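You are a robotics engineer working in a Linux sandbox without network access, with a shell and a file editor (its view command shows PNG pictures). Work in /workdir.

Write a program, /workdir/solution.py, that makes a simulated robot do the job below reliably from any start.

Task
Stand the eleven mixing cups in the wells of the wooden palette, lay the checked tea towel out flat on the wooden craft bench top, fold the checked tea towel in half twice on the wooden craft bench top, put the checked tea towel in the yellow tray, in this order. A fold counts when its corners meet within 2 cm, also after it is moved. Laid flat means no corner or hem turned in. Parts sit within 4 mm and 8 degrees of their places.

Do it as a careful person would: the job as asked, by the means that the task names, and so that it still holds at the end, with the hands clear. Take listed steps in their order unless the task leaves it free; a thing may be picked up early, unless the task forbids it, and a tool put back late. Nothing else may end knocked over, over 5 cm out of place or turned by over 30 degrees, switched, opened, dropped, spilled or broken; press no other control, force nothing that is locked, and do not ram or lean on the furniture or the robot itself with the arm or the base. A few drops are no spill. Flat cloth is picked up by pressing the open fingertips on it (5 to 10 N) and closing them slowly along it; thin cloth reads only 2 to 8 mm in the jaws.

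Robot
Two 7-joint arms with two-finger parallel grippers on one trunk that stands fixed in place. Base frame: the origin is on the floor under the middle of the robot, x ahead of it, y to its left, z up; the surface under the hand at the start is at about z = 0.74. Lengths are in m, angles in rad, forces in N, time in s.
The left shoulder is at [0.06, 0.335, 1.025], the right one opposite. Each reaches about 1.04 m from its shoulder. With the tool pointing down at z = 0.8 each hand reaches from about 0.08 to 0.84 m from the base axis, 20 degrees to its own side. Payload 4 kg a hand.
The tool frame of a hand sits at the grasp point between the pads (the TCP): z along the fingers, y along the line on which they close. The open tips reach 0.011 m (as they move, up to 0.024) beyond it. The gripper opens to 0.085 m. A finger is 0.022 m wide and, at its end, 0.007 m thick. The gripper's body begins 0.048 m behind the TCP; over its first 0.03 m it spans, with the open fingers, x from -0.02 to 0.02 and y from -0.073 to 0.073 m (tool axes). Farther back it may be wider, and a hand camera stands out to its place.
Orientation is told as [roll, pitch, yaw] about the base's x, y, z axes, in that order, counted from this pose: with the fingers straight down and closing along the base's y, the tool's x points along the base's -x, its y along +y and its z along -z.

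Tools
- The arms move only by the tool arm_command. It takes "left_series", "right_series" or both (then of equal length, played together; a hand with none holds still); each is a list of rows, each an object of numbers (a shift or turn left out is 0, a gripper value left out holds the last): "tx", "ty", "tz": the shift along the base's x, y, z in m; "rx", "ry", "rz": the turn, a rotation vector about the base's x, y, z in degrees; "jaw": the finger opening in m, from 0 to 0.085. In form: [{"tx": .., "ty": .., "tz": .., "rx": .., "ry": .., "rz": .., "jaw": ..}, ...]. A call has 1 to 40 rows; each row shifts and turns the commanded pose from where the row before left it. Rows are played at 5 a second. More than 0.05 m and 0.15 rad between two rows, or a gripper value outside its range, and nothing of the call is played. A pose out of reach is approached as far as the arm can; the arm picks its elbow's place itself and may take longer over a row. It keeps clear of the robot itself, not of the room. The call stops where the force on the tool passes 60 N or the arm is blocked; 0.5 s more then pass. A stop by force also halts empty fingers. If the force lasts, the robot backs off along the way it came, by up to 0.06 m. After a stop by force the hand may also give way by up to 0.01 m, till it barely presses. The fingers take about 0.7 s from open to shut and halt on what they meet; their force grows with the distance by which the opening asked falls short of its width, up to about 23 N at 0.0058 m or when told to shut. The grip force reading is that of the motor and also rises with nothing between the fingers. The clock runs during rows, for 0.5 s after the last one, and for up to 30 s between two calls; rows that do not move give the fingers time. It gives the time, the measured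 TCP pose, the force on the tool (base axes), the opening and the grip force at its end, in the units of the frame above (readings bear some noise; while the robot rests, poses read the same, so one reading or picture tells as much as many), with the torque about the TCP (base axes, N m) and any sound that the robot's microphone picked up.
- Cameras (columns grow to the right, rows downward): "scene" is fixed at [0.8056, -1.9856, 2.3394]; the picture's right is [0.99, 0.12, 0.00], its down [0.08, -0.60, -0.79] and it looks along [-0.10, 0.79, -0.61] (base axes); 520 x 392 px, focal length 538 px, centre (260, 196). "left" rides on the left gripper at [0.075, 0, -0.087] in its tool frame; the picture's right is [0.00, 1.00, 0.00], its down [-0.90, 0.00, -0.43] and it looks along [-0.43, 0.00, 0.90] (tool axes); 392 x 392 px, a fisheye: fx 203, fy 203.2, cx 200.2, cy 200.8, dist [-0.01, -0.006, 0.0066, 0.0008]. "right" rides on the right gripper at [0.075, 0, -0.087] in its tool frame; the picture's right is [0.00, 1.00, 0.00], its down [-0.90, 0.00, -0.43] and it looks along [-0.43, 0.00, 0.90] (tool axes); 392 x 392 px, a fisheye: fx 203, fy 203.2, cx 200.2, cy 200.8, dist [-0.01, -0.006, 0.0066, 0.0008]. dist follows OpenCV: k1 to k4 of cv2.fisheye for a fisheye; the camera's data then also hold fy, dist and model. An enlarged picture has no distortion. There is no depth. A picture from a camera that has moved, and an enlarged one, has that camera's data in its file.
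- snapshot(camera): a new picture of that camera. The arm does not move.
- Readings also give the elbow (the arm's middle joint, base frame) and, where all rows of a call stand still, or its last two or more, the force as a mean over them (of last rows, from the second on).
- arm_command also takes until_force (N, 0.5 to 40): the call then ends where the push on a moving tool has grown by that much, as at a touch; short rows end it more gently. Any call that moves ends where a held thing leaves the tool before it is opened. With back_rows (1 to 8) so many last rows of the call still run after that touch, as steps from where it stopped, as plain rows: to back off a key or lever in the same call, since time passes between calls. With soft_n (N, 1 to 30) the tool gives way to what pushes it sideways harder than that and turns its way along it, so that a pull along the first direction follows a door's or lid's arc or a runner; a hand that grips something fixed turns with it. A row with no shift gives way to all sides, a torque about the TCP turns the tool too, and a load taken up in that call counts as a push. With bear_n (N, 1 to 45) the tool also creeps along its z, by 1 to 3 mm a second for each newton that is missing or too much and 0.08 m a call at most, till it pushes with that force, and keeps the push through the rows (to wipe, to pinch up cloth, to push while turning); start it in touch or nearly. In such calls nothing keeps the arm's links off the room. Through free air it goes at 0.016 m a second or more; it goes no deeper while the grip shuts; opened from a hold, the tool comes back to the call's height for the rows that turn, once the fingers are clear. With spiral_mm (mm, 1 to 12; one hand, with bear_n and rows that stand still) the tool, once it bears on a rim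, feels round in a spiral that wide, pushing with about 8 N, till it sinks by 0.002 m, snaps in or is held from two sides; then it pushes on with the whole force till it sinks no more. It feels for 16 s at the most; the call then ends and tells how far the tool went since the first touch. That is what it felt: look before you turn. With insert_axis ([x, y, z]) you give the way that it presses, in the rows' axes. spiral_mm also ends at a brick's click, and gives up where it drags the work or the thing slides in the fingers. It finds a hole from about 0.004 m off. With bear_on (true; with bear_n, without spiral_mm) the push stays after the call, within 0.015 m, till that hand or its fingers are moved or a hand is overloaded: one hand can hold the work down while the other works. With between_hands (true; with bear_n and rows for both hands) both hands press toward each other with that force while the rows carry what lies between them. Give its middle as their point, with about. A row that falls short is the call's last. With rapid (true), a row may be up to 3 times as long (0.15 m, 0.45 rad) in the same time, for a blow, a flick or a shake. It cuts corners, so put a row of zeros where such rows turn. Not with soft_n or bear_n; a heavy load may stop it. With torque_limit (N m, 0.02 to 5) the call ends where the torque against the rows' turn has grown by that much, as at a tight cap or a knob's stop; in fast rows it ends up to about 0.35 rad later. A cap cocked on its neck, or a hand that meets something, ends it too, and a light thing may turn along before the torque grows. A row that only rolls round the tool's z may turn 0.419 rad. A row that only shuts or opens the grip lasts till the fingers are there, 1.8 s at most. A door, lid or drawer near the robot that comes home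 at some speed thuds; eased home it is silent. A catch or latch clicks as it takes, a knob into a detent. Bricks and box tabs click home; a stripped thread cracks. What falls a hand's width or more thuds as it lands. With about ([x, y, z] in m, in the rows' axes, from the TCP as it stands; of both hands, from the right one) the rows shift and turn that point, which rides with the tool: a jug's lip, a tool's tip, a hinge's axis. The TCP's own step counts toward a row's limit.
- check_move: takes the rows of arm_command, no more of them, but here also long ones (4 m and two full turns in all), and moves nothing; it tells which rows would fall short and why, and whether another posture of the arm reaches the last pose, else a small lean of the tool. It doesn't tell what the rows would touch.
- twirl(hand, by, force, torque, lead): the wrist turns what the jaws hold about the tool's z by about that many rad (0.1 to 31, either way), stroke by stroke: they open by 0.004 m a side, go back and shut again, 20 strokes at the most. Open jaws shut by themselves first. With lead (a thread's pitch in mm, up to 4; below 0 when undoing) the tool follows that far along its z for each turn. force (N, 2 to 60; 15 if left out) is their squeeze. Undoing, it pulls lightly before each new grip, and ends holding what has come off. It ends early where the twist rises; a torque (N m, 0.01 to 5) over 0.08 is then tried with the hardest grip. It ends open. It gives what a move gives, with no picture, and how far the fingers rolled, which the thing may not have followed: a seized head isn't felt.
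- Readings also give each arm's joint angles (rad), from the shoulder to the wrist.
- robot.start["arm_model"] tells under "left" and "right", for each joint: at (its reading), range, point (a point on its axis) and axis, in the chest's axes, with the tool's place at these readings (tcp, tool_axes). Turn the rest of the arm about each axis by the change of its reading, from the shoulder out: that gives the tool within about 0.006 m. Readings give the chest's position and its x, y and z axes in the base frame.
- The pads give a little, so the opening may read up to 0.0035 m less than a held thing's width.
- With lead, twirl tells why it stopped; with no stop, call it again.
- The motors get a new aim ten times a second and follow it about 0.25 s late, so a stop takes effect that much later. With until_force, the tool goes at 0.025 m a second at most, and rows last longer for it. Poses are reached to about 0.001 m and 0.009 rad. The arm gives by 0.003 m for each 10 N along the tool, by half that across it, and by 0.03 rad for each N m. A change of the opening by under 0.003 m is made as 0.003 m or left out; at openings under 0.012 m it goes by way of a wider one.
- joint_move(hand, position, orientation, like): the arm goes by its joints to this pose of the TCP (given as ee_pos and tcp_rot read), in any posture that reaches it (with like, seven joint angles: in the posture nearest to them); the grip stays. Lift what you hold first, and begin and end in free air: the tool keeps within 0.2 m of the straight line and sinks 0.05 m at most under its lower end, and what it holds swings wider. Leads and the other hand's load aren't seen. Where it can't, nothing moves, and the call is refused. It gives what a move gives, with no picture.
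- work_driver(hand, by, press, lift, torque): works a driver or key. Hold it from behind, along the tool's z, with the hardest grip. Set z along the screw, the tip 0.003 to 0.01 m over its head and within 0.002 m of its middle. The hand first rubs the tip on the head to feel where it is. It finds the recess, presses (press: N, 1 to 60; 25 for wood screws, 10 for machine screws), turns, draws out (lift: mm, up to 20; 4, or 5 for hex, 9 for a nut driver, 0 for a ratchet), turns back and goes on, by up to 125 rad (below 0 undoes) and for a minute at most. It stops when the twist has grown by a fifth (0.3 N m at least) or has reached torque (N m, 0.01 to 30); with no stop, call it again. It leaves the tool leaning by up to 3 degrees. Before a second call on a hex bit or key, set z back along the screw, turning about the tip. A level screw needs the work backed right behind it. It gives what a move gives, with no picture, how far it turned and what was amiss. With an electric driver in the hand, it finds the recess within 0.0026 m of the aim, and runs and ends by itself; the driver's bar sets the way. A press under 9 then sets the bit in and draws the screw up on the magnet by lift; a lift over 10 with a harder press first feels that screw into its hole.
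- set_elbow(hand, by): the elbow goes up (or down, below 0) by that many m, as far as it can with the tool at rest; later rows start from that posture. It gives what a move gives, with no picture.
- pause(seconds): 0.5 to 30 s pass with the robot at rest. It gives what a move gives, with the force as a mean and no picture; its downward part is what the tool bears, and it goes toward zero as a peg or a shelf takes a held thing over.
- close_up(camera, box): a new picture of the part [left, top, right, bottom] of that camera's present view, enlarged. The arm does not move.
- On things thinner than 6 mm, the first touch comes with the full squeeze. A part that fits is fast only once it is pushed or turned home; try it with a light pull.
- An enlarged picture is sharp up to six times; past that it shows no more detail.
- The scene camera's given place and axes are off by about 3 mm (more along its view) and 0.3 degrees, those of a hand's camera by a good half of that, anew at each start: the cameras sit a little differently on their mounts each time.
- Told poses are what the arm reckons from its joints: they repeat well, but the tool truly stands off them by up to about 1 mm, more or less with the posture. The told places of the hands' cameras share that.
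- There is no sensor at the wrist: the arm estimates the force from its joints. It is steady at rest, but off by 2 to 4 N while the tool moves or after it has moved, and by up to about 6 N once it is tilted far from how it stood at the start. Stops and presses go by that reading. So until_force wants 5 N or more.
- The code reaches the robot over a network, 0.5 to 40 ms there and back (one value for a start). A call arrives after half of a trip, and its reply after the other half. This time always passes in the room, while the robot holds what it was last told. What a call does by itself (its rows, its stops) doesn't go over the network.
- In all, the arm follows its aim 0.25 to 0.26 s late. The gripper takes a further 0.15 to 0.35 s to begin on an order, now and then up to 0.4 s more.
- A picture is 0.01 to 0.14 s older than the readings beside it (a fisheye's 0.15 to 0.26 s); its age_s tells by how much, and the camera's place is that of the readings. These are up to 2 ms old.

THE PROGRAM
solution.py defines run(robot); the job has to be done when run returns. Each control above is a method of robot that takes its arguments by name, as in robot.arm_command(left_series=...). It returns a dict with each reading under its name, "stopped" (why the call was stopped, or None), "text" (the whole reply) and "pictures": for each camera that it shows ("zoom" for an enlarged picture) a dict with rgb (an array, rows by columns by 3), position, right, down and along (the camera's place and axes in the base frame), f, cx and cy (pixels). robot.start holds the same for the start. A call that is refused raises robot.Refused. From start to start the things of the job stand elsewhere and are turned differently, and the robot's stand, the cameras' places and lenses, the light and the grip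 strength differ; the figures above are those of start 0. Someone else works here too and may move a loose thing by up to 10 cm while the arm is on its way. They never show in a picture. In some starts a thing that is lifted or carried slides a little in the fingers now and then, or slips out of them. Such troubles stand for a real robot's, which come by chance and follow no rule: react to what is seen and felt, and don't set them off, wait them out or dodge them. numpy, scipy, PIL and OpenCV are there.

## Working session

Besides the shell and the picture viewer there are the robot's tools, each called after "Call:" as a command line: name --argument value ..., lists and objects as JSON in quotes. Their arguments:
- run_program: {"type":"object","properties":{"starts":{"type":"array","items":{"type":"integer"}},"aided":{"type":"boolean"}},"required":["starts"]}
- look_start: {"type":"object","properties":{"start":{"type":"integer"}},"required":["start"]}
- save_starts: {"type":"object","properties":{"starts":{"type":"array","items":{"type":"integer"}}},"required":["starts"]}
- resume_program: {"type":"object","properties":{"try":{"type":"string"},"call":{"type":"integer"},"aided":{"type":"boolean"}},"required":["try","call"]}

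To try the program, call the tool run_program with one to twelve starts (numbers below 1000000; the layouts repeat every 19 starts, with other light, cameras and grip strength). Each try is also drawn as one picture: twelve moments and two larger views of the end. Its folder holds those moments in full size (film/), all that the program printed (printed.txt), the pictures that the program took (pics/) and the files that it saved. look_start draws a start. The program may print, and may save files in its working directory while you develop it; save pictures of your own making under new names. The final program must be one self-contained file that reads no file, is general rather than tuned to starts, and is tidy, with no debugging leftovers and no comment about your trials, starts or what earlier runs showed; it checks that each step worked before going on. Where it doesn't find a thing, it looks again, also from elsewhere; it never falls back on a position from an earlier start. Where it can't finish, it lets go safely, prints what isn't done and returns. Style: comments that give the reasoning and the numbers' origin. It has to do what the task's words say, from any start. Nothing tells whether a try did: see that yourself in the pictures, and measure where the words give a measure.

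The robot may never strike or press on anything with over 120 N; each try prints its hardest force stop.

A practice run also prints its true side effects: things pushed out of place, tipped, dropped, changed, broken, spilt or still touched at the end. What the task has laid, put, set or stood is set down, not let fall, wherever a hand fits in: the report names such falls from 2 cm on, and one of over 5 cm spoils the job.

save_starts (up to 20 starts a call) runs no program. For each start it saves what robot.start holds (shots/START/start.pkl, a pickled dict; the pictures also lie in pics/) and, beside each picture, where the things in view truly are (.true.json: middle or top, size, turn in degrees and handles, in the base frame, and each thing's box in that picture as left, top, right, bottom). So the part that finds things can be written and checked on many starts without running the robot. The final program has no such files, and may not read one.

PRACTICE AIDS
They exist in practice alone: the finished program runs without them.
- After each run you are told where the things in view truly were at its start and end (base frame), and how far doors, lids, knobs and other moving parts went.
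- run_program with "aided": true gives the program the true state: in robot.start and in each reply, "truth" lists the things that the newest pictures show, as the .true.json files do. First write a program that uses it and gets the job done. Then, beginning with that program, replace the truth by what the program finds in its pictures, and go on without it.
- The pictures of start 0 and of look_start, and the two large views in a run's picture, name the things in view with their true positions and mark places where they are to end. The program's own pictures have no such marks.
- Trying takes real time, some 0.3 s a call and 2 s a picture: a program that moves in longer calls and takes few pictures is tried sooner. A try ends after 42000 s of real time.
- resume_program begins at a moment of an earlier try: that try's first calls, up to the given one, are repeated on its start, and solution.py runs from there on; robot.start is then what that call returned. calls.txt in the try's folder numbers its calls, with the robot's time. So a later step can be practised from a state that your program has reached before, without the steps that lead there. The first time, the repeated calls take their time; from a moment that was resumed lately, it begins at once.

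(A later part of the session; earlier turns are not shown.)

Call:
run_program --starts '[311,331,346,372,392,412,432,452,472,492,512,513]' --aided true

```text
start 311: the program ran to its end; ended at 789 s after 574 calls; force stops 0; side effects: towel tray was pushed out of place; picture: runs/016_start311/film.png
truly, at the start (base frame, m): mixing cup middle [0.345, -0.265, 0.756], turned -15.0 degrees; mixing cup middle [0.306, -0.384, 0.756], turned -84.0 degrees; mixing cup middle [0.302, -0.48, 0.756], turned 67.0 degrees; mixing cup middle [0.345, -0.532, 0.764], turned -67.0 degrees; mixing cup middle [0.447, -0.341, 0.764], turned -95.0 degrees; mixing cup middle [0.402, -0.417, 0.764], turned 132.0 degrees; mixing cup middle [0.424, -0.496, 0.764], turned -90.0 degrees; mixing cup middle [0.473, -0.281, 0.758], turned -147.0 degrees; mixing cup middle [0.48, -0.397, 0.764], turned -90.0 degrees; mixing cup middle [0.48, -0.463, 0.764], turned -90.0 degrees; mixing cup middle [0.48, -0.529, 0.764], turned -90.0 degrees; checked tea towel middle [0.537, -0.111, 0.758], its own corners [[0.526, -0.122, 0.741], [0.477, -0.033, 0.741], [0.52, -0.011, 0.749], [0.627, -0.194, 0.741]], 30% lying open; wooden craft bench top top [0.695, -0.105, 0.74], turned -90.0 degrees; towel tray top [0.548, 0.223, 0.744], turned -116.0 degrees; wooden palette middle [0.6, -0.43, 0.758], turned -90.0 degrees; cup board middle [0.51, -0.43, 0.748], turned -90.0 degrees
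truly, at the end (base frame, m): mixing cup middle [0.553, -0.455, 0.769], turned -84.0 degrees; mixing cup middle [0.552, -0.404, 0.769], turned 12.0 degrees; mixing cup middle [0.551, -0.351, 0.769], turned 104.0 degrees; mixing cup middle [0.599, -0.378, 0.769], turned -67.0 degrees; mixing cup middle [0.647, -0.352, 0.769], turned -95.0 degrees; mixing cup middle [0.6, -0.43, 0.769], turned 133.0 degrees; mixing cup middle [0.6, -0.482, 0.769], turned -90.0 degrees; mixing cup middle [0.553, -0.507, 0.769], turned -153.0 degrees; mixing cup middle [0.648, -0.404, 0.769], turned -90.0 degrees; mixing cup middle [0.648, -0.508, 0.769], turned -90.0 degrees; mixing cup middle [0.648, -0.456, 0.769], turned -90.0 degrees; checked tea towel middle [0.672, -0.094, 0.755], its own corners [[0.763, -0.005, 0.741], [0.558, -0.004, 0.746], [0.737, -0.055, 0.762], [0.734, -0.035, 0.741]], 25% lying open; wooden craft bench top top [0.695, -0.105, 0.74], turned -90.0 degrees; towel tray top [0.548, 0.379, 0.744], turned -115.0 degrees; yellow tray middle [0.548, 0.379, 0.752], turned -115.0 degrees
Trying again, because a cup did not go into its well.
Trying again, because stopped in row 2 (right hand): the held thing left the tool; the commanded pose is now the measured one.
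Trying again, because the corners of a fold do not meet.
Trying again, because no tip of the towel is within reach.
Trying again, because the towel is not in sight.
Trying again, because stopped in row 9 (left hand): the arm was blocked (upper arm on something outside); the commanded pose is now the measured one.
Trying again, because stopped in row 1 (left hand): the arm was blocked (upper arm on something outside); the commanded pose is now the measured one.
Trying again, because stopped in row 2 (left hand): the arm was blocked (upper arm on something outside); the commanded pose is now the measured one.
Trying again, because stopped in row 2 (left hand): the arm was blocked (upper arm on something outside); the commanded pose is now the measured one.
Trying again, because stopped in row 2 (left hand): the arm was blocked (upper arm on something outside); the commanded pose is now the measured one.
Trying again, because stopped in row 2 (left hand): the arm was blocked (upper arm on something outside); the commanded pose is now the measured one.
Trying again, because stopped in row 1 (left hand): the arm was blocked (upper arm on something outside); the commanded pose is now the measured one.
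Trying again, because stopped in row 1 (left hand): the arm was blocked (upper arm on something outside); the commanded pose is now the measured one.
Trying again, because stopped in row 1 (left hand): the arm was blocked (upper arm on something outside); the commanded pose is now the measured one.
Trying again, because stopped in row 1 (left hand): the arm was blocked (upper arm on something outside); the commanded pose is now the measured one.
Trying again, because stopped in row 1 (left hand): the arm was blocked (upper arm on something outside); the commanded pose is now the measured one.
Trying again, because stopped in row 1 (left hand): the arm was blocked (upper arm on something outside); the commanded pose is now the measured one.
Trying again, because stopped in row 1 (left hand): the arm was blocked (upper arm on something outside); the commanded pose is now the measured one.

start 331: the program ran to its end; ended at 764 s after 614 calls; force stops 0; side effects: towel tray was pushed out of place; picture: runs/016_start331/film.png
truly, at the start (base frame, m): mixing cup middle [0.413, -0.396, 0.764], turned -87.0 degrees; mixing cup middle [0.418, -0.447, 0.764], turned -90.0 degrees; mixing cup middle [0.418, -0.513, 0.764], turned -90.0 degrees; mixing cup middle [0.418, -0.579, 0.764], turned -90.0 degrees; mixing cup middle [0.474, -0.414, 0.764], turned -90.0 degrees; mixing cup middle [0.474, -0.48, 0.764], turned -90.0 degrees; mixing cup middle [0.474, -0.546, 0.764], turned -90.0 degrees; mixing cup middle [0.539, -0.359, 0.764], turned 171.0 degrees; mixing cup middle [0.534, -0.467, 0.764], turned -54.0 degrees; mixing cup middle [0.469, -0.598, 0.764], turned -20.0 degrees; mixing cup middle [0.53, -0.579, 0.764], turned -90.0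 degrees; checked tea towel middle [0.652, -0.198, 0.759], its own corners [[0.615, -0.238, 0.741], [0.587, -0.115, 0.741], [0.631, -0.101, 0.741], [0.739, -0.264, 0.741]], 32% lying open; wooden craft bench top top [0.745, -0.155, 0.74], turned -90.0 degrees; towel tray top [0.614, 0.078, 0.744], turned -119.0 degrees; cup board middle [0.56, -0.48, 0.748], turned -90.0 degrees; wooden palette middle [0.65, -0.48, 0.758], turned -90.0 degrees
truly, at the end (base frame, m): mixing cup middle [0.602, -0.402, 0.769], turned -87.0 degrees; mixing cup middle [0.602, -0.559, 0.769], turned -44.0 degrees; mixing cup middle [0.603, -0.507, 0.769], turned -90.0 degrees; mixing cup middle [0.602, -0.454, 0.769], turned -90.0 degrees; mixing cup middle [0.698, -0.402, 0.769], turned -90.0 degrees; mixing cup middle [0.65, -0.48, 0.769], turned -91.0 degrees; mixing cup middle [0.65, -0.532, 0.769], turned -91.0 degrees; mixing cup middle [0.698, -0.558, 0.769], turned 171.0 degrees; mixing cup middle [0.698, -0.506, 0.769], turned -54.0 degrees; mixing cup middle [0.65, -0.429, 0.769], turned -20.0 degrees; mixing cup middle [0.698, -0.455, 0.769], turned -90.0 degrees; checked tea towel middle [0.532, -0.128, 0.748], its own corners [[0.438, -0.207, 0.741], [0.497, -0.22, 0.741], [0.489, -0.249, 0.741], [0.474, -0.206, 0.742]], 28% lying open; wooden craft bench top top [0.745, -0.155, 0.74], turned -90.0 degrees; towel tray top [0.615, 0.326, 0.744], turned -119.0 degrees; yellow tray middle [0.615, 0.326, 0.752], turned -119.0 degrees
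Trying again, because the hand holds no cup.
Trying again, because stopped in row 5 (left hand): the arm was blocked (upper arm on something outside); the commanded pose is now the measured one.
Trying again, because stopped in row 1 (left hand): the arm was blocked (upper arm on something outside); the commanded pose is now the measured one.
Trying again, because stopped in row 1 (left hand): the arm was blocked (upper arm on something outside); the commanded pose is now the measured one.
Trying again, because stopped in row 1 (left hand): the arm was blocked (upper arm on something outside); the commanded pose is now the measured one.
Trying again, because stopped in row 1 (left hand): the arm was blocked (upper arm on something outside); the commanded pose is now the measured one.
Trying again, because stopped in row 2 (left hand): the arm was blocked (upper arm on something outside); the commanded pose is now the measured one.
Trying again, because the corners of a fold do not meet.

start 346: the program ran to its end; ended at 616 s after 442 calls; force stops 0; side effects: towel tray was pushed out of place; picture: runs/016_start346/film.png
truly, at the start (base frame, m): mixing cup middle [0.355, -0.293, 0.756], turned 95.0 degrees; mixing cup middle [0.45, -0.326, 0.764], turned -92.0 degrees; mixing cup middle [0.407, -0.406, 0.764], turned 35.0 degrees; mixing cup middle [0.393, -0.484, 0.764], turned -5.0 degrees; mixing cup middle [0.472, -0.266, 0.764], turned -44.0 degrees; mixing cup middle [0.478, -0.398, 0.764], turned 11.0 degrees; mixing cup middle [0.471, -0.491, 0.764], turned 134.0 degrees; mixing cup middle [0.53, -0.281, 0.764], turned -90.0 degrees; mixing cup middle [0.53, -0.347, 0.764], turned -90.0 degrees; mixing cup middle [0.53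, -0.413, 0.764], turned -90.0 degrees; mixing cup middle [0.53, -0.479, 0.764], turned -90.0 degrees; checked tea towel middle [0.58, -0.103, 0.755], its own corners [[0.546, -0.114, 0.741], [0.549, 0.009, 0.742], [0.574, -0.009, 0.766], [0.675, -0.221, 0.741]], 31% lying open; wooden craft bench top top [0.745, -0.055, 0.74], turned -90.0 degrees; towel tray top [0.562, 0.213, 0.744], turned -103.0 degrees; cup board middle [0.56, -0.38, 0.748], turned -90.0 degrees; wooden palette middle [0.65, -0.38, 0.758], turned -90.0 degrees
truly, at the end (base frame, m): mixing cup middle [0.603, -0.302, 0.769], turned 180.0 degrees; mixing cup middle [0.602, -0.457, 0.769], turned -98.0 degrees; mixing cup middle [0.603, -0.405, 0.769], turned 36.0 degrees; mixing cup middle [0.602, -0.353, 0.769], turned -4.0 degrees; mixing cup middle [0.65, -0.379, 0.769], turned -43.0 degrees; mixing cup middle [0.651, -0.431, 0.769], turned 10.0 degrees; mixing cup middle [0.65, -0.326, 0.769], turned 134.0 degrees; mixing cup middle [0.698, -0.405, 0.769], turned -90.0 degrees; mixing cup middle [0.698, -0.457, 0.769], turned -90.0 degrees; mixing cup middle [0.698, -0.301, 0.769], turned -90.0 degrees; mixing cup middle [0.699, -0.353, 0.769], turned -90.0 degrees; checked tea towel middle [0.545, 0.024, 0.742], its own corners [[0.401, -0.173, 0.741], [0.425, 0.197, 0.741], [0.689, 0.225, 0.741], [0.677, -0.155, 0.756]], 97% lying open; wooden craft bench top top [0.745, -0.055, 0.74], turned -90.0 degrees; towel tray top [0.564, 0.408, 0.744], turned -103.0 degrees; yellow tray middle [0.564, 0.408, 0.752], turned -103.0 degrees
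Trying again, because the corners of a fold do not meet.

start 372: the program ran to its end; ended at 592 s after 440 calls; force stops 0; side effects: towel tray was pushed out of place; picture: runs/016_start372/film.png
truly, at the start (base frame, m): mixing cup middle [0.368, -0.381, 0.764], turned -90.0 degrees; mixing cup middle [0.304, -0.443, 0.756], turned -91.0 degrees; mixing cup middle [0.372, -0.501, 0.764], turned 5.0 degrees; mixing cup middle [0.368, -0.579, 0.764], turned -90.0 degrees; mixing cup middle [0.424, -0.414, 0.764], turned -90.0 degrees; mixing cup middle [0.424, -0.48, 0.764], turned -90.0 degrees; mixing cup middle [0.424, -0.546, 0.764], turned -90.0 degrees; mixing cup middle [0.421, -0.363, 0.764], turned -1.0 degrees; mixing cup middle [0.48, -0.447, 0.764], turned -90.0 degrees; mixing cup middle [0.48, -0.513, 0.764], turned -90.0 degrees; mixing cup middle [0.48, -0.579, 0.764], turned -90.0 degrees; checked tea towel middle [0.561, -0.141, 0.757], its own corners [[0.527, -0.194, 0.745], [0.498, -0.045, 0.741], [0.529, -0.031, 0.758], [0.681, -0.23, 0.741]], 31% lying open; wooden craft bench top top [0.695, -0.155, 0.74], turned -90.0 degrees; towel tray top [0.507, 0.115, 0.744], turned -62.0 degrees; cup board middle [0.51, -0.48, 0.748], turned -90.0 degrees; wooden palette middle [0.6, -0.48, 0.758], turned -90.0 degrees
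truly, at the end (base frame, m): mixing cup middle [0.552, -0.455, 0.769], turned -158.0 degrees; mixing cup middle [0.552, -0.402, 0.769], turned 75.0 degrees; mixing cup middle [0.553, -0.558, 0.769], turned 3.0 degrees; mixing cup middle [0.553, -0.506, 0.769], turned -90.0 degrees; mixing cup middle [0.649, -0.402, 0.769], turned -45.0 degrees; mixing cup middle [0.601, -0.48, 0.769], turned -90.0 degrees; mixing cup middle [0.601, -0.532, 0.769], turned -90.0 degrees; mixing cup middle [0.601, -0.428, 0.769], turned -1.0 degrees; mixing cup middle [0.648, -0.455, 0.769], turned -90.0 degrees; mixing cup middle [0.648, -0.559, 0.769], turned -90.0 degrees; mixing cup middle [0.648, -0.506, 0.769], turned -90.0 degrees; checked tea towel middle [0.56, -0.149, 0.742], its own corners [[0.757, -0.007, 0.741], [0.394, -0.061, 0.741], [0.361, -0.289, 0.742], [0.752, -0.297, 0.741]], 98% lying open; wooden craft bench top top [0.695, -0.155, 0.74], turned -90.0 degrees; towel tray top [0.507, 0.324, 0.744], turned -62.0 degrees; yellow tray middle [0.507, 0.324, 0.752], turned -62.0 degrees
Trying again, because stopped in row 5 (left hand): the arm was blocked (upper arm on something outside); the commanded pose is now the measured one.
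Trying again, because stopped in row 1 (left hand): the arm was blocked (upper arm on something outside); the commanded pose is now the measured one.
Trying again, because stopped in row 15 (left hand): the held thing left the tool; the commanded pose is now the measured one.

start 392: the program ran to its end; ended at 540 s after 417 calls; force stops 0; side effects: none; picture: runs/016_start392/film.png
truly, at the start (base frame, m): mixing cup middle [0.349, -0.29, 0.764], turned -65.0 degrees; mixing cup middle [0.35, -0.347, 0.764], turned -13.0 degrees; mixing cup middle [0.32, -0.409, 0.758], turned -118.0 degrees; mixing cup middle [0.363, -0.491, 0.764], turned -48.0 degrees; mixing cup middle [0.424, -0.314, 0.764], turned -90.0 degrees; mixing cup middle [0.424, -0.38, 0.764], turned -90.0 degrees; mixing cup middle [0.424, -0.446, 0.764], turned -90.0 degrees; mixing cup middle [0.523, -0.212, 0.756], turned 7.0 degrees; mixing cup middle [0.48, -0.347, 0.764], turned -90.0 degrees; mixing cup middle [0.48, -0.413, 0.764], turned -90.0 degrees; mixing cup middle [0.48, -0.479, 0.764], turned -90.0 degrees; checked tea towel middle [0.582, -0.093, 0.757], its own corners [[0.558, -0.13, 0.741], [0.527, 0.016, 0.747], [0.579, 0.001, 0.753], [0.689, -0.182, 0.741]], 28% lying open; wooden craft bench top top [0.695, -0.055, 0.74], turned -90.0 degrees; towel tray top [0.529, 0.286, 0.744], turned -61.0 degrees; yellow tray middle [0.529, 0.286, 0.752], turned -61.0 degrees; cup board middle [0.51, -0.38, 0.748], turned -90.0 degrees
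truly, at the end (base frame, m): mixing cup middle [0.552, -0.406, 0.769], turned -67.0 degrees; mixing cup middle [0.553, -0.458, 0.769], turned 17.0 degrees; mixing cup middle [0.552, -0.301, 0.769], turned 153.0 degrees; mixing cup middle [0.6, -0.327, 0.769], turned -47.0 degrees; mixing cup middle [0.648, -0.301, 0.769], turned -90.0 degrees; mixing cup middle [0.601, -0.38, 0.769], turned -90.0 degrees; mixing cup middle [0.601, -0.431, 0.769], turned -90.0 degrees; mixing cup middle [0.552, -0.353, 0.769], turned -108.0 degrees; mixing cup middle [0.649, -0.405, 0.769], turned -90.0 degrees; mixing cup middle [0.649, -0.457, 0.769], turned -90.0 degrees; mixing cup middle [0.648, -0.353, 0.769], turned -84.0 degrees; checked tea towel middle [0.542, 0.295, 0.752], its own corners [[0.43, 0.338, 0.745], [0.466, 0.31, 0.745], [0.423, 0.289, 0.745], [0.421, 0.295, 0.745]], 26% lying open; wooden craft bench top top [0.695, -0.055, 0.74], turned -90.0 degrees; towel tray top [0.53, 0.286, 0.744], turned -61.0 degrees; cup board middle [0.51, -0.38, 0.748], turned -90.0 degrees; wooden palette middle [0.6, -0.38, 0.758], turned -90.0 degrees
Done: stand the cups in the wells.
Done: lay the towel out flat.
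Done: fold the towel twice.
Done: put the towel in the tray.

start 412: the program ran to its end; ended at 596 s after 465 calls; force stops 0; side effects: none; picture: runs/016_start412/film.png
truly, at the start (base frame, m): mixing cup middle [0.249, -0.314, 0.764], turned -139.0 degrees; mixing cup middle [0.268, -0.397, 0.764], turned -90.0 degrees; mixing cup middle [0.268, -0.463, 0.764], turned -90.0 degrees; mixing cup middle [0.268, -0.529, 0.764], turned -90.0 degrees; mixing cup middle [0.323, -0.343, 0.764], turned 157.0 degrees; mixing cup middle [0.324, -0.43, 0.764], turned -90.0 degrees; mixing cup middle [0.324, -0.496, 0.764], turned -90.0 degrees; mixing cup middle [0.432, -0.26, 0.756], turned -3.0 degrees; mixing cup middle [0.38, -0.397, 0.764], turned -90.0 degrees; mixing cup middle [0.379, -0.476, 0.764], turned 79.0 degrees; mixing cup middle [0.38, -0.529, 0.764], turned -90.0 degrees; checked tea towel middle [0.49, -0.087, 0.756], its own corners [[0.463, -0.129, 0.741], [0.426, -0.006, 0.741], [0.456, 0.018, 0.75], [0.61, -0.179, 0.741]], 30% lying open; wooden craft bench top top [0.595, -0.105, 0.74], turned -90.0 degrees; towel tray top [0.453, 0.175, 0.744], turned -99.0 degrees; wooden palette middle [0.5, -0.43, 0.758], turned -90.0 degrees; yellow tray middle [0.453, 0.175, 0.752], turned -99.0 degrees
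truly, at the end (base frame, m): mixing cup middle [0.453, -0.403, 0.769], turned -142.0 degrees; mixing cup middle [0.454, -0.508, 0.769], turned -90.0 degrees; mixing cup middle [0.452, -0.455, 0.769], turned -90.0 degrees; mixing cup middle [0.501, -0.377, 0.769], turned -90.0 degrees; mixing cup middle [0.5, -0.429, 0.769], turned 157.0 degrees; mixing cup middle [0.501, -0.481, 0.769], turned -90.0 degrees; mixing cup middle [0.548, -0.351, 0.769], turned -90.0 degrees; mixing cup middle [0.452, -0.351, 0.769], turned -180.0 degrees; mixing cup middle [0.549, -0.507, 0.769], turned -90.0 degrees; mixing cup middle [0.549, -0.403, 0.769], turned 79.0 degrees; mixing cup middle [0.549, -0.455, 0.769], turned -45.0 degrees; checked tea towel middle [0.441, 0.173, 0.749], its own corners [[0.501, 0.073, 0.745], [0.504, 0.13, 0.745], [0.54, 0.108, 0.745], [0.539, 0.105, 0.751]], 28% lying open; wooden craft bench top top [0.595, -0.105, 0.74], turned -90.0 degrees; towel tray top [0.453, 0.177, 0.744], turned -99.0 degrees; cup board middle [0.41, -0.43, 0.748], turned -90.0 degrees; wooden palette middle [0.5, -0.43, 0.758], turned -90.0 degrees
Done: stand the cups in the wells.
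Done: lay the towel out flat.
Done: fold the towel twice.
Done: put the towel in the tray.

start 432: the program ran to its end; ended at 816 s after 644 calls; force stops 0; side effects: none; picture: runs/016_start432/film.png
truly, at the start (base frame, m): mixing cup middle [0.308, -0.263, 0.756], turned 8.0 degrees; mixing cup middle [0.318, -0.397, 0.764], turned -90.0 degrees; mixing cup middle [0.318, -0.463, 0.764], turned -90.0 degrees; mixing cup middle [0.318, -0.529, 0.764], turned -90.0 degrees; mixing cup middle [0.375, -0.3, 0.764], turned 99.0 degrees; mixing cup middle [0.374, -0.43, 0.764], turned -90.0 degrees; mixing cup middle [0.374, -0.496, 0.764], turned -90.0 degrees; mixing cup middle [0.43, -0.331, 0.764], turned -90.0 degrees; mixing cup middle [0.43, -0.397, 0.764], turned -90.0 degrees; mixing cup middle [0.43, -0.463, 0.764], turned -90.0 degrees; mixing cup middle [0.43, -0.529, 0.764], turned -90.0 degrees; checked tea towel middle [0.496, -0.103, 0.756], its own corners [[0.459, -0.142, 0.741], [0.435, -0.01, 0.741], [0.521, -0.013, 0.751], [0.575, -0.209, 0.741]], 27% lying open; wooden craft bench top top [0.645, -0.105, 0.74], turned -90.0 degrees; towel tray top [0.401, 0.229, 0.744], turned -88.0 degrees; yellow tray middle [0.401, 0.229, 0.752], turned -88.0 degrees; cup board middle [0.46, -0.43, 0.748], turned -90.0 degrees
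truly, at the end (base frame, m): mixing cup middle [0.503, -0.352, 0.769], turned -148.0 degrees; mixing cup middle [0.503, -0.456, 0.769], turned -31.0 degrees; mixing cup middle [0.503, -0.508, 0.769], turned -90.0 degrees; mixing cup middle [0.502, -0.404, 0.769], turned -90.0 degrees; mixing cup middle [0.552, -0.48, 0.769], turned 100.0 degrees; mixing cup middle [0.551, -0.378, 0.769], turned -89.0 degrees; mixing cup middle [0.551, -0.429, 0.769], turned -90.0 degrees; mixing cup middle [0.599, -0.455, 0.769], turned -90.0 degrees; mixing cup middle [0.598, -0.351, 0.769], turned -89.0 degrees; mixing cup middle [0.599, -0.403, 0.769], turned -90.0 degrees; mixing cup middle [0.599, -0.507, 0.769], turned -89.0 degrees; checked tea towel middle [0.417, 0.238, 0.751], its own corners [[0.316, 0.312, 0.746], [0.363, 0.302, 0.745], [0.332, 0.305, 0.745], [0.331, 0.294, 0.751]], 25% lying open; wooden craft bench top top [0.645, -0.105, 0.74], turned -90.0 degrees; towel tray top [0.401, 0.231, 0.744], turned -89.0 degrees; cup board middle [0.46, -0.43, 0.748], turned -90.0 degrees; wooden palette middle [0.55, -0.43, 0.758], turned -90.0 degrees
Done: stand the cups in the wells.
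Done: lay the towel out flat.
Done: fold the towel twice.
Done: put the towel in the tray.

start 452: the program ran to its end; ended at 639 s after 461 calls; force stops 0; side effects: towel tray was pushed out of place; pressed on wallx+ with the arm or base; picture: runs/016_start452/film.png
truly, at the start (base frame, m): mixing cup middle [0.586, -0.313, 0.756], turned 180.0 degrees; mixing cup middle [0.418, -0.447, 0.764], turned -90.0 degrees; mixing cup middle [0.418, -0.513, 0.764], turned -90.0 degrees; mixing cup middle [0.418, -0.579, 0.764], turned -90.0 degrees; mixing cup middle [0.494, -0.37, 0.764], turned -14.0 degrees; mixing cup middle [0.474, -0.48, 0.764], turned -90.0 degrees; mixing cup middle [0.474, -0.546, 0.764], turned -90.0 degrees; mixing cup middle [0.472, -0.61, 0.764], turned -158.0 degrees; mixing cup middle [0.53, -0.447, 0.764], turned -90.0 degrees; mixing cup middle [0.53, -0.513, 0.764], turned -90.0 degrees; mixing cup middle [0.53, -0.579, 0.764], turned -90.0 degrees; checked tea towel middle [0.652, -0.144, 0.758], its own corners [[0.628, -0.175, 0.741], [0.595, -0.044, 0.741], [0.657, -0.084, 0.742], [0.755, -0.223, 0.741]], 31% lying open; wooden craft bench top top [0.745, -0.155, 0.74], turned -90.0 degrees; towel tray top [0.582, 0.157, 0.744], turned -86.0 degrees; yellow tray middle [0.582, 0.157, 0.752], turned -86.0 degrees; cup board middle [0.56, -0.48, 0.748], turned -90.0 degrees
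truly, at the end (base frame, m): mixing cup middle [0.603, -0.402, 0.769], turned -72.0 degrees; mixing cup middle [0.603, -0.453, 0.769], turned -90.0 degrees; mixing cup middle [0.603, -0.505, 0.769], turned -149.0 degrees; mixing cup middle [0.603, -0.558, 0.769], turned -90.0 degrees; mixing cup middle [0.699, -0.401, 0.769], turned -13.0 degrees; mixing cup middle [0.65, -0.48, 0.769], turned -90.0 degrees; mixing cup middle [0.651, -0.531, 0.769], turned -90.0 degrees; mixing cup middle [0.651, -0.428, 0.769], turned -158.0 degrees; mixing cup middle [0.699, -0.557, 0.769], turned -90.0 degrees; mixing cup middle [0.697, -0.453, 0.769], turned -90.0 degrees; mixing cup middle [0.698, -0.505, 0.769], turned -90.0 degrees; checked tea towel middle [0.683, -0.072, 0.747], its own corners [[0.74, 0.141, 0.742], [0.553, -0.12, 0.752], [0.685, -0.323, 0.759], [0.583, -0.002, 0.741]], 45% lying open; wooden craft bench top top [0.745, -0.155, 0.74], turned -90.0 degrees; towel tray top [0.582, 0.283, 0.744], turned -86.0 degrees; yellow tray middle [0.582, 0.283, 0.752], turned -86.0 degrees
ause stopped in row 2 (left hand): the arm was blocked (upper arm on something outside); the commanded pose is now the measured one.
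Trying again, because stopped in row 2 (left hand): the arm was blocked (upper arm on something outside); the commanded pose is now the measured one.
Trying again, because stopped in row 2 (left hand): the arm was blocked (upper arm on something outside); the commanded pose is now the measured one.
Trying again, because stopped in row 1 (left hand): the arm was blocked (upper arm on something outside); the commanded pose is now the measured one.
Trying again, because stopped in row 1 (left hand): the arm was blocked (upper arm on something outside); the commanded pose is now the measured one.
Trying again, because stopped in row 1 (left hand): the arm was blocked (upper arm on something outside); the commanded pose is now the measured one.
Trying again, because stopped in row 1 (left hand): the arm was blocked (upper arm on something outside); the commanded pose is now the measured one.
Trying again, because stopped in row 1 (left hand): the arm was blocked (upper arm on something outside); the commanded pose is now the measured one.
Trying again, because stopped in row 1 (left hand): the arm was blocked (upper arm on something outside); the commanded pose is now the measured one.
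Trying again, because stopped in row 1 (left hand): the arm was blocked (upper arm on something outside); the commanded pose is now the measured one.
Trying again, because stopped in row 1 (left hand): the arm was blocked (upper arm on something outside); the commanded pose is now the measured one.
Trying again, because stopped in row 1 (left hand): the arm was blocked (upper arm on something outside); the commanded pose is now the measured one.
Trying again, because stopped in row 2 (left hand): the arm was blocked (upper arm on something outside); the commanded pose is now the measured one.
Trying again, because stopped in row 1 (left hand): the arm was blocked (upper arm on something outside); the commanded pose is now the measured one.
Trying again, because stopped in row 3 (left hand): the arm was blocked (upper arm on something outside); the commanded pose is now the measured one.
Trying again, because stopped in row 2 (left hand): the arm was blocked (upper arm on something outside); the commanded pose is now the measured one.
Trying again, because stopped in row 1 (left hand): the arm was blocked; the commanded pose is now the measured one.

start 472: the program ran to its end; ended at 662 s after 521 calls; force stops 0; side effects: none; picture: runs/016_start472/film.png
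truly, at the start (base frame, m): mixing cup middle [0.206, -0.328, 0.756], turned -88.0 degrees; mixing cup middle [0.268, -0.397, 0.764], turned -90.0 degrees; mixing cup middle [0.247, -0.505, 0.764], turned -130.0 degrees; mixing cup middle [0.384, -0.521, 0.764], turned 14.0 degrees; mixing cup middle [0.316, -0.333, 0.764], turned 92.0 degrees; mixing cup middle [0.324, -0.43, 0.764], turned -90.0 degrees; mixing cup middle [0.324, -0.496, 0.764], turned -90.0 degrees; mixing cup middle [0.38, -0.331, 0.764], turned -90.0 degrees; mixing cup middle [0.38, -0.397, 0.764], turned -90.0 degrees; mixing cup middle [0.38, -0.463, 0.764], turned -90.0 degrees; mixing cup middle [0.322, -0.547, 0.764], turned 3.0 degrees; checked tea towel middle [0.484, -0.094, 0.758], its own corners [[0.461, -0.132, 0.741], [0.429, 0.01, 0.741], [0.45, 0.005, 0.747], [0.591, -0.184, 0.741]], 31% lying open; wooden craft bench top top [0.595, -0.105, 0.74], turned -90.0 degrees; towel tray top [0.371, 0.213, 0.744], turned -83.0 degrees; wooden palette middle [0.5, -0.43, 0.758], turned -90.0 degrees; cup board middle [0.41, -0.43, 0.748], turned -90.0 degrees
truly, at the end (base frame, m): mixing cup middle [0.453, -0.352, 0.769], turned 35.0 degrees; mixing cup middle [0.452, -0.456, 0.769], turned -90.0 degrees; mixing cup middle [0.451, -0.404, 0.769], turned -70.0 degrees; mixing cup middle [0.549, -0.508, 0.769], turned 14.0 degrees; mixing cup middle [0.452, -0.508, 0.769], turned 92.0 degrees; mixing cup middle [0.5, -0.481, 0.769], turned -90.0 degrees; mixing cup middle [0.501, -0.43, 0.769], turned -92.0 degrees; mixing cup middle [0.548, -0.404, 0.769], turned -90.0 degrees; mixing cup middle [0.548, -0.353, 0.769], turned -90.0 degrees; mixing cup middle [0.549, -0.456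, 0.769], turned -90.0 degrees; mixing cup middle [0.5, -0.378, 0.769], turned 2.0 degrees; checked tea towel middle [0.364, 0.238, 0.754], its own corners [[0.284, 0.161, 0.745], [0.295, 0.173, 0.745], [0.283, 0.156, 0.745], [0.301, 0.175, 0.748]], 24% lying open; wooden craft bench top top [0.595, -0.105, 0.74], turned -90.0 degrees; towel tray top [0.372, 0.215, 0.744], turned -84.0 degrees; cup board middle [0.41, -0.43, 0.748], turned -90.0 degrees; wooden palette middle [0.5, -0.43, 0.758], turned -90.0 degrees
Trying again, because a finger met something on its way down to a cup.
Trying again, because stopped in row 9 (left hand): the arm was blocked (upper arm on something outside); the commanded pose is now the measured one.
Trying again, because stopped in row 2 (left hand): the arm was blocked (upper arm on something outside); the commanded pose is now the measured one.
Trying again, because stopped in row 2 (left hand): the arm was blocked (upper arm on something outside); the commanded pose is now the measured one.
Trying again, because stopped in row 1 (left hand): the arm was blocked (upper arm on something outside); the commanded pose is now the measured one.
Trying again, because stopped in row 1 (left hand): the arm was blocked (upper arm on something outside); the commanded pose is now the measured one.
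Trying again, because stopped in row 1 (left hand): the arm was blocked (upper arm on something outside); the commanded pose is now the measured one.
Trying again, because stopped in row 1 (left hand): the arm was blocked (upper arm on something outside); the commanded pose is now the measured one.
Trying again, because stopped in row 1 (left hand): the arm was blocked (upper arm on something outside); the commanded pose is now the measured one.
Done: stand the cups in the wells.
Done: lay the towel out flat.
Done: fold the towel twice.
Done: put the towel in the tray.

start 492: the program ran to its end; ended at 556 s after 438 calls; force stops 0; side effects: none; picture: runs/016_start492/film.png
truly, at the start (base frame, m): mixing cup middle [0.305, -0.213, 0.756], turned -174.0 degrees; mixing cup middle [0.366, -0.448, 0.764], turned 179.0 degrees; mixing cup middle [0.318, -0.413, 0.764], turned -90.0 degrees; mixing cup middle [0.306, -0.469, 0.764], turned 138.0 degrees; mixing cup middle [0.374, -0.314, 0.764], turned -90.0 degrees; mixing cup middle [0.374, -0.38, 0.764], turned -90.0 degrees; mixing cup middle [0.377, -0.498, 0.764], turned 10.0 degrees; mixing cup middle [0.435, -0.251, 0.764], turned 22.0 degrees; mixing cup middle [0.43, -0.347, 0.764], turned -90.0 degrees; mixing cup middle [0.43, -0.413, 0.764], turned -90.0 degrees; mixing cup middle [0.43, -0.479, 0.764], turned -90.0 degrees; checked tea towel middle [0.531, -0.104, 0.755], its own corners [[0.502, -0.133, 0.741], [0.483, 0.001, 0.744], [0.55, -0.014, 0.741], [0.609, -0.189, 0.741]], 35% lying open; wooden craft bench top top [0.645, -0.055, 0.74], turned -90.0 degrees; towel tray top [0.481, 0.239, 0.744], turned -60.0 degrees; cup board middle [0.46, -0.38, 0.748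], turned -90.0 degrees; wooden palette middle [0.55, -0.38, 0.758], turned -90.0 degrees
truly, at the end (base frame, m): mixing cup middle [0.503, -0.301, 0.769], turned -5.0 degrees; mixing cup middle [0.502, -0.458, 0.769], turned 179.0 degrees; mixing cup middle [0.503, -0.405, 0.769], turned -54.0 degrees; mixing cup middle [0.502, -0.353, 0.769], turned 138.0 degrees; mixing cup middle [0.551, -0.379, 0.769], turned -89.0 degrees; mixing cup middle [0.551, -0.327, 0.769], turned -90.0 degrees; mixing cup middle [0.551, -0.431, 0.769], turned 40.0 degrees; mixing cup middle [0.598, -0.458, 0.769], turned 23.0 degrees; mixing cup middle [0.597, -0.405, 0.769], turned -99.0 degrees; mixing cup middle [0.599, -0.353, 0.769], turned -90.0 degrees; mixing cup middle [0.599, -0.301, 0.769], turned -90.0 degrees; checked tea towel middle [0.485, 0.259, 0.751], its own corners [[0.399, 0.317, 0.745], [0.411, 0.274, 0.745], [0.363, 0.263, 0.745], [0.364, 0.267, 0.746]], 26% lying open; wooden craft bench top top [0.645, -0.055, 0.74], turned -90.0 degrees; towel tray top [0.48, 0.241, 0.744], turned -60.0 degrees; cup board middle [0.46, -0.38, 0.748], turned -90.0 degrees; wooden palette middle [0.55, -0.38, 0.758], turned -90.0 degrees
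Done: stand the cups in the wells.
Done: lay the towel out flat.
Done: fold the towel twice.
Done: put the towel in the tray.

start 512: the program ran to its end; ended at 661 s after 456 calls; force stops 0; side effects: towel tray was pushed out of place; picture: runs/016_start512/film.png
truly, at the start (base frame, m): mixing cup middle [0.318, -0.281, 0.764], turned -90.0 degrees; mixing cup middle [0.318, -0.347, 0.764], turned -90.0 degrees; mixing cup middle [0.293, -0.404, 0.764], turned 103.0 degrees; mixing cup middle [0.255, -0.49, 0.756], turned 91.0 degrees; mixing cup middle [0.374, -0.314, 0.764], turned -90.0 degrees; mixing cup middle [0.374, -0.38, 0.764], turned -90.0 degrees; mixing cup middle [0.37, -0.488, 0.764], turned -123.0 degrees; mixing cup middle [0.43, -0.281, 0.764], turned -90.0 degrees; mixing cup middle [0.43, -0.347, 0.764], turned -90.0 degrees; mixing cup middle [0.43, -0.413, 0.764], turned -90.0 degrees; mixing cup middle [0.43, -0.479, 0.764], turned -90.0 degrees; checked tea towel middle [0.485, -0.007, 0.756], its own corners [[0.465, -0.048, 0.741], [0.43, 0.086, 0.741], [0.453, 0.09, 0.757], [0.607, -0.096, 0.741]], 28% lying open; wooden craft bench top top [0.645, -0.055, 0.74], turned -90.0 degrees; towel tray top [0.488, 0.254, 0.744], turned -74.0 degrees; wooden palette middle [0.55, -0.38, 0.758], turned -90.0 degrees; cup board middle [0.46, -0.38, 0.748], turned -90.0 degrees
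truly, at the end (base frame, m): mixing cup middle [0.502, -0.456, 0.769], turned -90.0 degrees; mixing cup middle [0.503, -0.404, 0.769], turned -90.0 degrees; mixing cup middle [0.502, -0.353, 0.769], turned 104.0 degrees; mixing cup middle [0.503, -0.3, 0.769], turned -108.0 degrees; mixing cup middle [0.552, -0.378, 0.769], turned -90.0 degrees; mixing cup middle [0.55, -0.431, 0.769], turned -91.0 degrees; mixing cup middle [0.551, -0.327, 0.769], turned -123.0 degrees; mixing cup middle [0.6, -0.353, 0.769], turned -90.0 degrees; mixing cup middle [0.599, -0.405, 0.769], turned -91.0 degrees; mixing cup middle [0.599, -0.302, 0.769], turned -90.0 degrees; mixing cup middle [0.599, -0.457, 0.769], turned -90.0 degrees; checked tea towel middle [0.675, 0.017, 0.749], its own corners [[0.694, 0.238, 0.746], [0.568, -0.081, 0.741], [0.711, -0.207, 0.765], [0.548, 0.101, 0.744]], 40% lying open; wooden craft bench top top [0.645, -0.055, 0.74], turned -90.0 degrees; towel tray top [0.487, 0.41, 0.744], turned -74.0 degrees; yellow tray middle [0.487, 0.41, 0.752], turned -74.0 degrees
Trying again, because the corners of a fold do not meet.

start 513: the program ran to its end; ended at 707 s after 519 calls; force stops 0; side effects: towel tray was pushed out of place; picture: runs/016_start513/film.png
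truly, at the start (base frame, m): mixing cup middle [0.408, -0.211, 0.764], turned -147.0 degrees; mixing cup middle [0.354, -0.295, 0.756], turned 93.0 degrees; mixing cup middle [0.403, -0.363, 0.764], turned 1.0 degrees; mixing cup middle [0.418, -0.429, 0.764], turned -90.0 degrees; mixing cup middle [0.587, -0.161, 0.756], turned -178.0 degrees; mixing cup middle [0.474, -0.33, 0.764], turned -90.0 degrees; mixing cup middle [0.478, -0.422, 0.764], turned 21.0 degrees; mixing cup middle [0.483, -0.229, 0.764], turned 86.0 degrees; mixing cup middle [0.53, -0.297, 0.764], turned -90.0 degrees; mixing cup middle [0.53, -0.363, 0.764], turned -90.0 degrees; mixing cup middle [0.53, -0.429, 0.764], turned -90.0 degrees; checked tea towel middle [0.595, -0.036, 0.759], its own corners [[0.561, -0.076, 0.741], [0.527, 0.037, 0.741], [0.594, 0.078, 0.742], [0.683, -0.137, 0.741]], 30% lying open; wooden craft bench top top [0.745, -0.005, 0.74], turned -90.0 degrees; towel tray top [0.608, 0.261, 0.744], turned -85.0 degrees; cup board middle [0.56, -0.33, 0.748], turned -90.0 degrees; wooden palette middle [0.65, -0.33, 0.758], turned -90.0 degrees
truly, at the end (base frame, m): mixing cup middle [0.603, -0.408, 0.769], turned -147.0 degrees; mixing cup middle [0.603, -0.251, 0.769], turned -179.0 degrees; mixing cup middle [0.602, -0.356, 0.769], turned -59.0 degrees; mixing cup middle [0.65, -0.278, 0.769], turned -90.0 degrees; mixing cup middle [0.603, -0.303, 0.769], turned 34.0 degrees; mixing cup middle [0.651, -0.33, 0.769], turned -90.0 degrees; mixing cup middle [0.651, -0.382, 0.769], turned 21.0 degrees; mixing cup middle [0.698, -0.252, 0.769], turned 86.0 degrees; mixing cup middle [0.698, -0.407, 0.769], turned -135.0 degrees; mixing cup middle [0.698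, -0.305, 0.769], turned -90.0 degrees; mixing cup middle [0.699, -0.356, 0.769], turned -90.0 degrees; checked tea towel middle [0.687, 0.052, 0.752], its own corners [[0.76, 0.247, 0.742], [0.681, -0.105, 0.741], [0.695, -0.14, 0.757], [0.602, 0.224, 0.741]], 35% lying open; wooden craft bench top top [0.745, -0.005, 0.74], turned -90.0 degrees; towel tray top [0.607, 0.441, 0.744], turned -84.0 degrees; yellow tray middle [0.607, 0.441, 0.752], turned -84.0 degrees
Trying again, because a finger met something on its way down to a cup.
Trying again, because the corners of a fold do not meet.
```

```bash
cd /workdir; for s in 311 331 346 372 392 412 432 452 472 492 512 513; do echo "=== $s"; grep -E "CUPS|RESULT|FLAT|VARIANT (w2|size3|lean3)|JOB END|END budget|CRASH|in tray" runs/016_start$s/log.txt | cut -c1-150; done
```

```text
=== 311
[347 426s 1440r] CUPS 11 True 0.0014 [0.769] 0
[468 605s 3055r] FLAT
[485 633s 3332r] RESULT [5. 7.] share 0.517 body [3. 6.] box [ 7. 13.]
[485 633s 3332r]   VARIANT w2 0.07
[502 666s 3724r] RESULT [ 2. 33. 41.] share 0.277 body [14.  0.] box [31. 18.]
[574 789s 4630r] END budget
=== 331
[233 256s 903r] CUPS 11 True 0.0014 [0.769] 0
[569 694s 4223r] FLAT
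[586 726s 4467r] RESULT [ 9. 45.] share 0.515 body [2. 5.] box [ 6. 15.]
[586 726s 4467r]   VARIANT w2 0.06
[603 754s 4652r] RESULT [27. 36. 66.] share 0.276 body [8. 5.] box [31. 29.]
[614 763s 4677r] END budget
=== 346
[240 288s 1046r] CUPS 11 True 0.002 [0.769] 0
[334 435s 2287r] FLAT
[351 465s 2622r] RESULT [8. 9.] share 0.517 body [3. 4.] box [ 7. 15.]
[351 465s 2622r]   VARIANT w2 0.07
[368 492s 2844r] RESULT [ 15.  46. 103.] share 0.22 body [-29.  19.] box [-1. 46.]
[442 616s 4214r] END budget
=== 372
[263 306s 1085r] CUPS 11 True 0.001 [0.769] 0
[440 592s 4239r] END budget
=== 392
[228 279s 945r] CUPS 11 True 0.0014 [0.769] 0
[320 415s 2117r] FLAT
[337 447s 2469r] RESULT [7. 9.] share 0.513 body [3. 3.] box [ 5. 10.]
[337 447s 2469r]   VARIANT w2 0.06
[354 473s 2747r] RESULT [ 3. 33. 45.] share 0.26 body [-1.  8.] box [ 5. 20.]
[354 473s 2747r]   VARIANT size3 (0.055, 0.048)
[354 473s 2747r]   VARIANT lean3 0
[375 505s 3114r] in tray by -0.0071
[375 505s 3114r] RESULT [ 7. 46. 50.] share 0.262 body [-1.  9.] box [10. 25.]
[398 528s 3214r] in tray by -0.0063
[398 528s 3214r] RESULT [ 6. 46. 49.] share 0.263 body [-1. 10.] box [10. 25.]
[417 537s 3259r] CUPS 11 True 0.0014 [0.769] 0
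[417 537s 3259r] JOB END
=== 412
[217 253s 903r] CUPS 11 True 0.002 [0.769] 0
[367 464s 2874r] FLAT
[384 494s 3158r] RESULT [ 5. 17.] share 0.517 body [3. 3.] box [11. 16.]
[384 494s 3158r]   VARIANT w2 0.07
[401 522s 3479r] RESULT [ 2. 16. 54.] share 0.266 body [5. 5.] box [14. 14.]
[401 522s 3479r]   VARIANT size3 (0.055, 0.048)
[401 522s 3479r]   VARIANT lean3 20
[422 557s 3873r] in tray by -0.0144
[422 557s 3873r] RESULT [ 7. 43. 57.] share 0.272 body [10.  1.] box [28. 16.]
[445 581s 3987r] in tray by -0.0154
[445 581s 3987r] RESULT [ 7. 43. 57.] share 0.274 body [10.  2.] box [27. 17.]
[465 590s 4041r] CUPS 11 True 0.002 [0.769] 0
[465 590s 4041r] JOB END
=== 432
[255 295s 1029r] CUPS 11 True 0.0028 [0.769] 0
[547 687s 4162r] FLAT
[564 716s 4390r] RESULT [ 9. 27.] share 0.521 body [3. 7.] box [ 4. 15.]
[564 716s 4390r]   VARIANT w2 0.07
[581 749s 4633r] RESULT [13. 26. 31.] share 0.243 body [ 1. -7.] box [7. 2.]
[581 749s 4633r]   VARIANT size3 (0.045, 0.037)
[581 749s 4633r]   VARIANT lean3 0
[602 781s 4843r] in tray by -0.021
[602 781s 4843r] RESULT [13. 24. 48.] share 0.249 body [-1.  2.] box [4. 5.]
[625 804s 4903r] in tray by -0.0205
[625 804s 4903r] RESULT [13. 24. 48.] share 0.251 body [-1.  3.] box [5. 6.]
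[644 813s 4939r] CUPS 11 True 0.0028 [0.769] 0
[644 813s 4939r] JOB END
=== 452
[264 301s 1045r] CUPS 11 True 0.0014 [0.769] 0
[461 639s 4291r] END budget
=== 472
[254 303s 1067r] CUPS 11 True 0.001 [0.769] 0
[384 490s 2740r] FLAT
[401 524s 3105r] RESULT [ 3. 32.] share 0.515 body [4. 2.] box [7. 9.]
[401 524s 3105r]   VARIANT w2 0.07
[418 555s 3456r] RESULT [ 5. 16. 31.] share 0.26 body [3. 4.] box [12.  7.]
[418 555s 3456r]   VARIANT size3 (0.055, 0.048)
[418 555s 3456r]   VARIANT lean3 0
[439 586s 3807r] in tray by -0.0164
[439 586s 3807r] RESULT [ 6. 17. 26.] share 0.239 body [-6.  2.] box [3. 2.]
[462 610s 3916r] in tray by -0.0168
[462 610s 3916r] RESULT [ 5. 16. 26.] share 0.241 body [-5.  2.] box [3. 3.]
[521 658s 4095r] CUPS 11 True 0.001 [0.769] 0
[521 658s 4095r] JOB END
=== 492
[248 286s 1007r] CUPS 11 True 0.0014 [0.769] 0
[341 425s 2398r] FLAT
[358 456s 2702r] RESULT [ 7. 11.] share 0.507 body [0. 4.] box [ 4. 13.]
[358 456s 2702r]   VARIANT w2 0.07
[375 487s 3001r] RESULT [10. 26. 34.] share 0.264 body [-1. 11.] box [ 4. 17.]
[375 487s 3001r]   VARIANT size3 (0.055, 0.048)
[375 487s 3001r]   VARIANT lean3 20
[396 519s 3417r] in tray by -0.0086
[396 519s 3417r] RESULT [ 3. 47. 64.] share 0.252 body [-6.  8.] box [ 9. 21.]
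[419 543s 3532r] in tray by -0.0075
[419 543s 3532r] RESULT [ 4. 48. 65.] share 0.253 body [-6.  8.] box [12. 20.]
[438 553s 3580r] CUPS 11 True 0.0014 [0.769] 0
[438 553s 3580r] JOB END
=== 512
[231 285s 1034r] CUPS 11 True 0.0014 [0.769] 0
[355 483s 3119r] FLAT
[372 519s 3479r] RESULT [ 8. 14.] share 0.507 body [1. 3.] box [ 6. 14.]
[372 519s 3479r]   VARIANT w2 0.06
[389 551s 3874r] RESULT [ 8. 19. 51.] share 0.254 body [2. 1.] box [ 7. 20.]
[389 551s 3874r]   VARIANT size3 (0.045, 0.037)
[389 551s 3874r]   VARIANT lean3 0
[410 583s 4161r] in tray by 0.0287
[410 583s 4161r] RESULT [ 54. 168. 209.] share 0.319 body [11. 45.] box [81. 41.]
[456 661s 4817r] END budget
=== 513
[296 357s 1245r] CUPS 11 True 0.0014 [0.769] 0
[418 530s 2811r] FLAT
[435 561s 3103r] RESULT [ 8. 11.] share 0.514 body [2. 5.] box [ 4. 16.]
[435 561s 3103r]   VARIANT w2 0.07
[452 593s 3469r] RESULT [ 8. 10. 19.] share 0.26 body [1. 7.] box [ 3. 11.]
[452 593s 3469r]   VARIANT size3 (0.045, 0.037)
[452 593s 3469r]   VARIANT lean3 20
[473 624s 3776r] in tray by 0.0224
[473 624s 3776r] RESULT [ 22. 114. 206.] share 0.265 body [-11.  36.] box [20. 72.]
[519 706s 4642r] END budget
```

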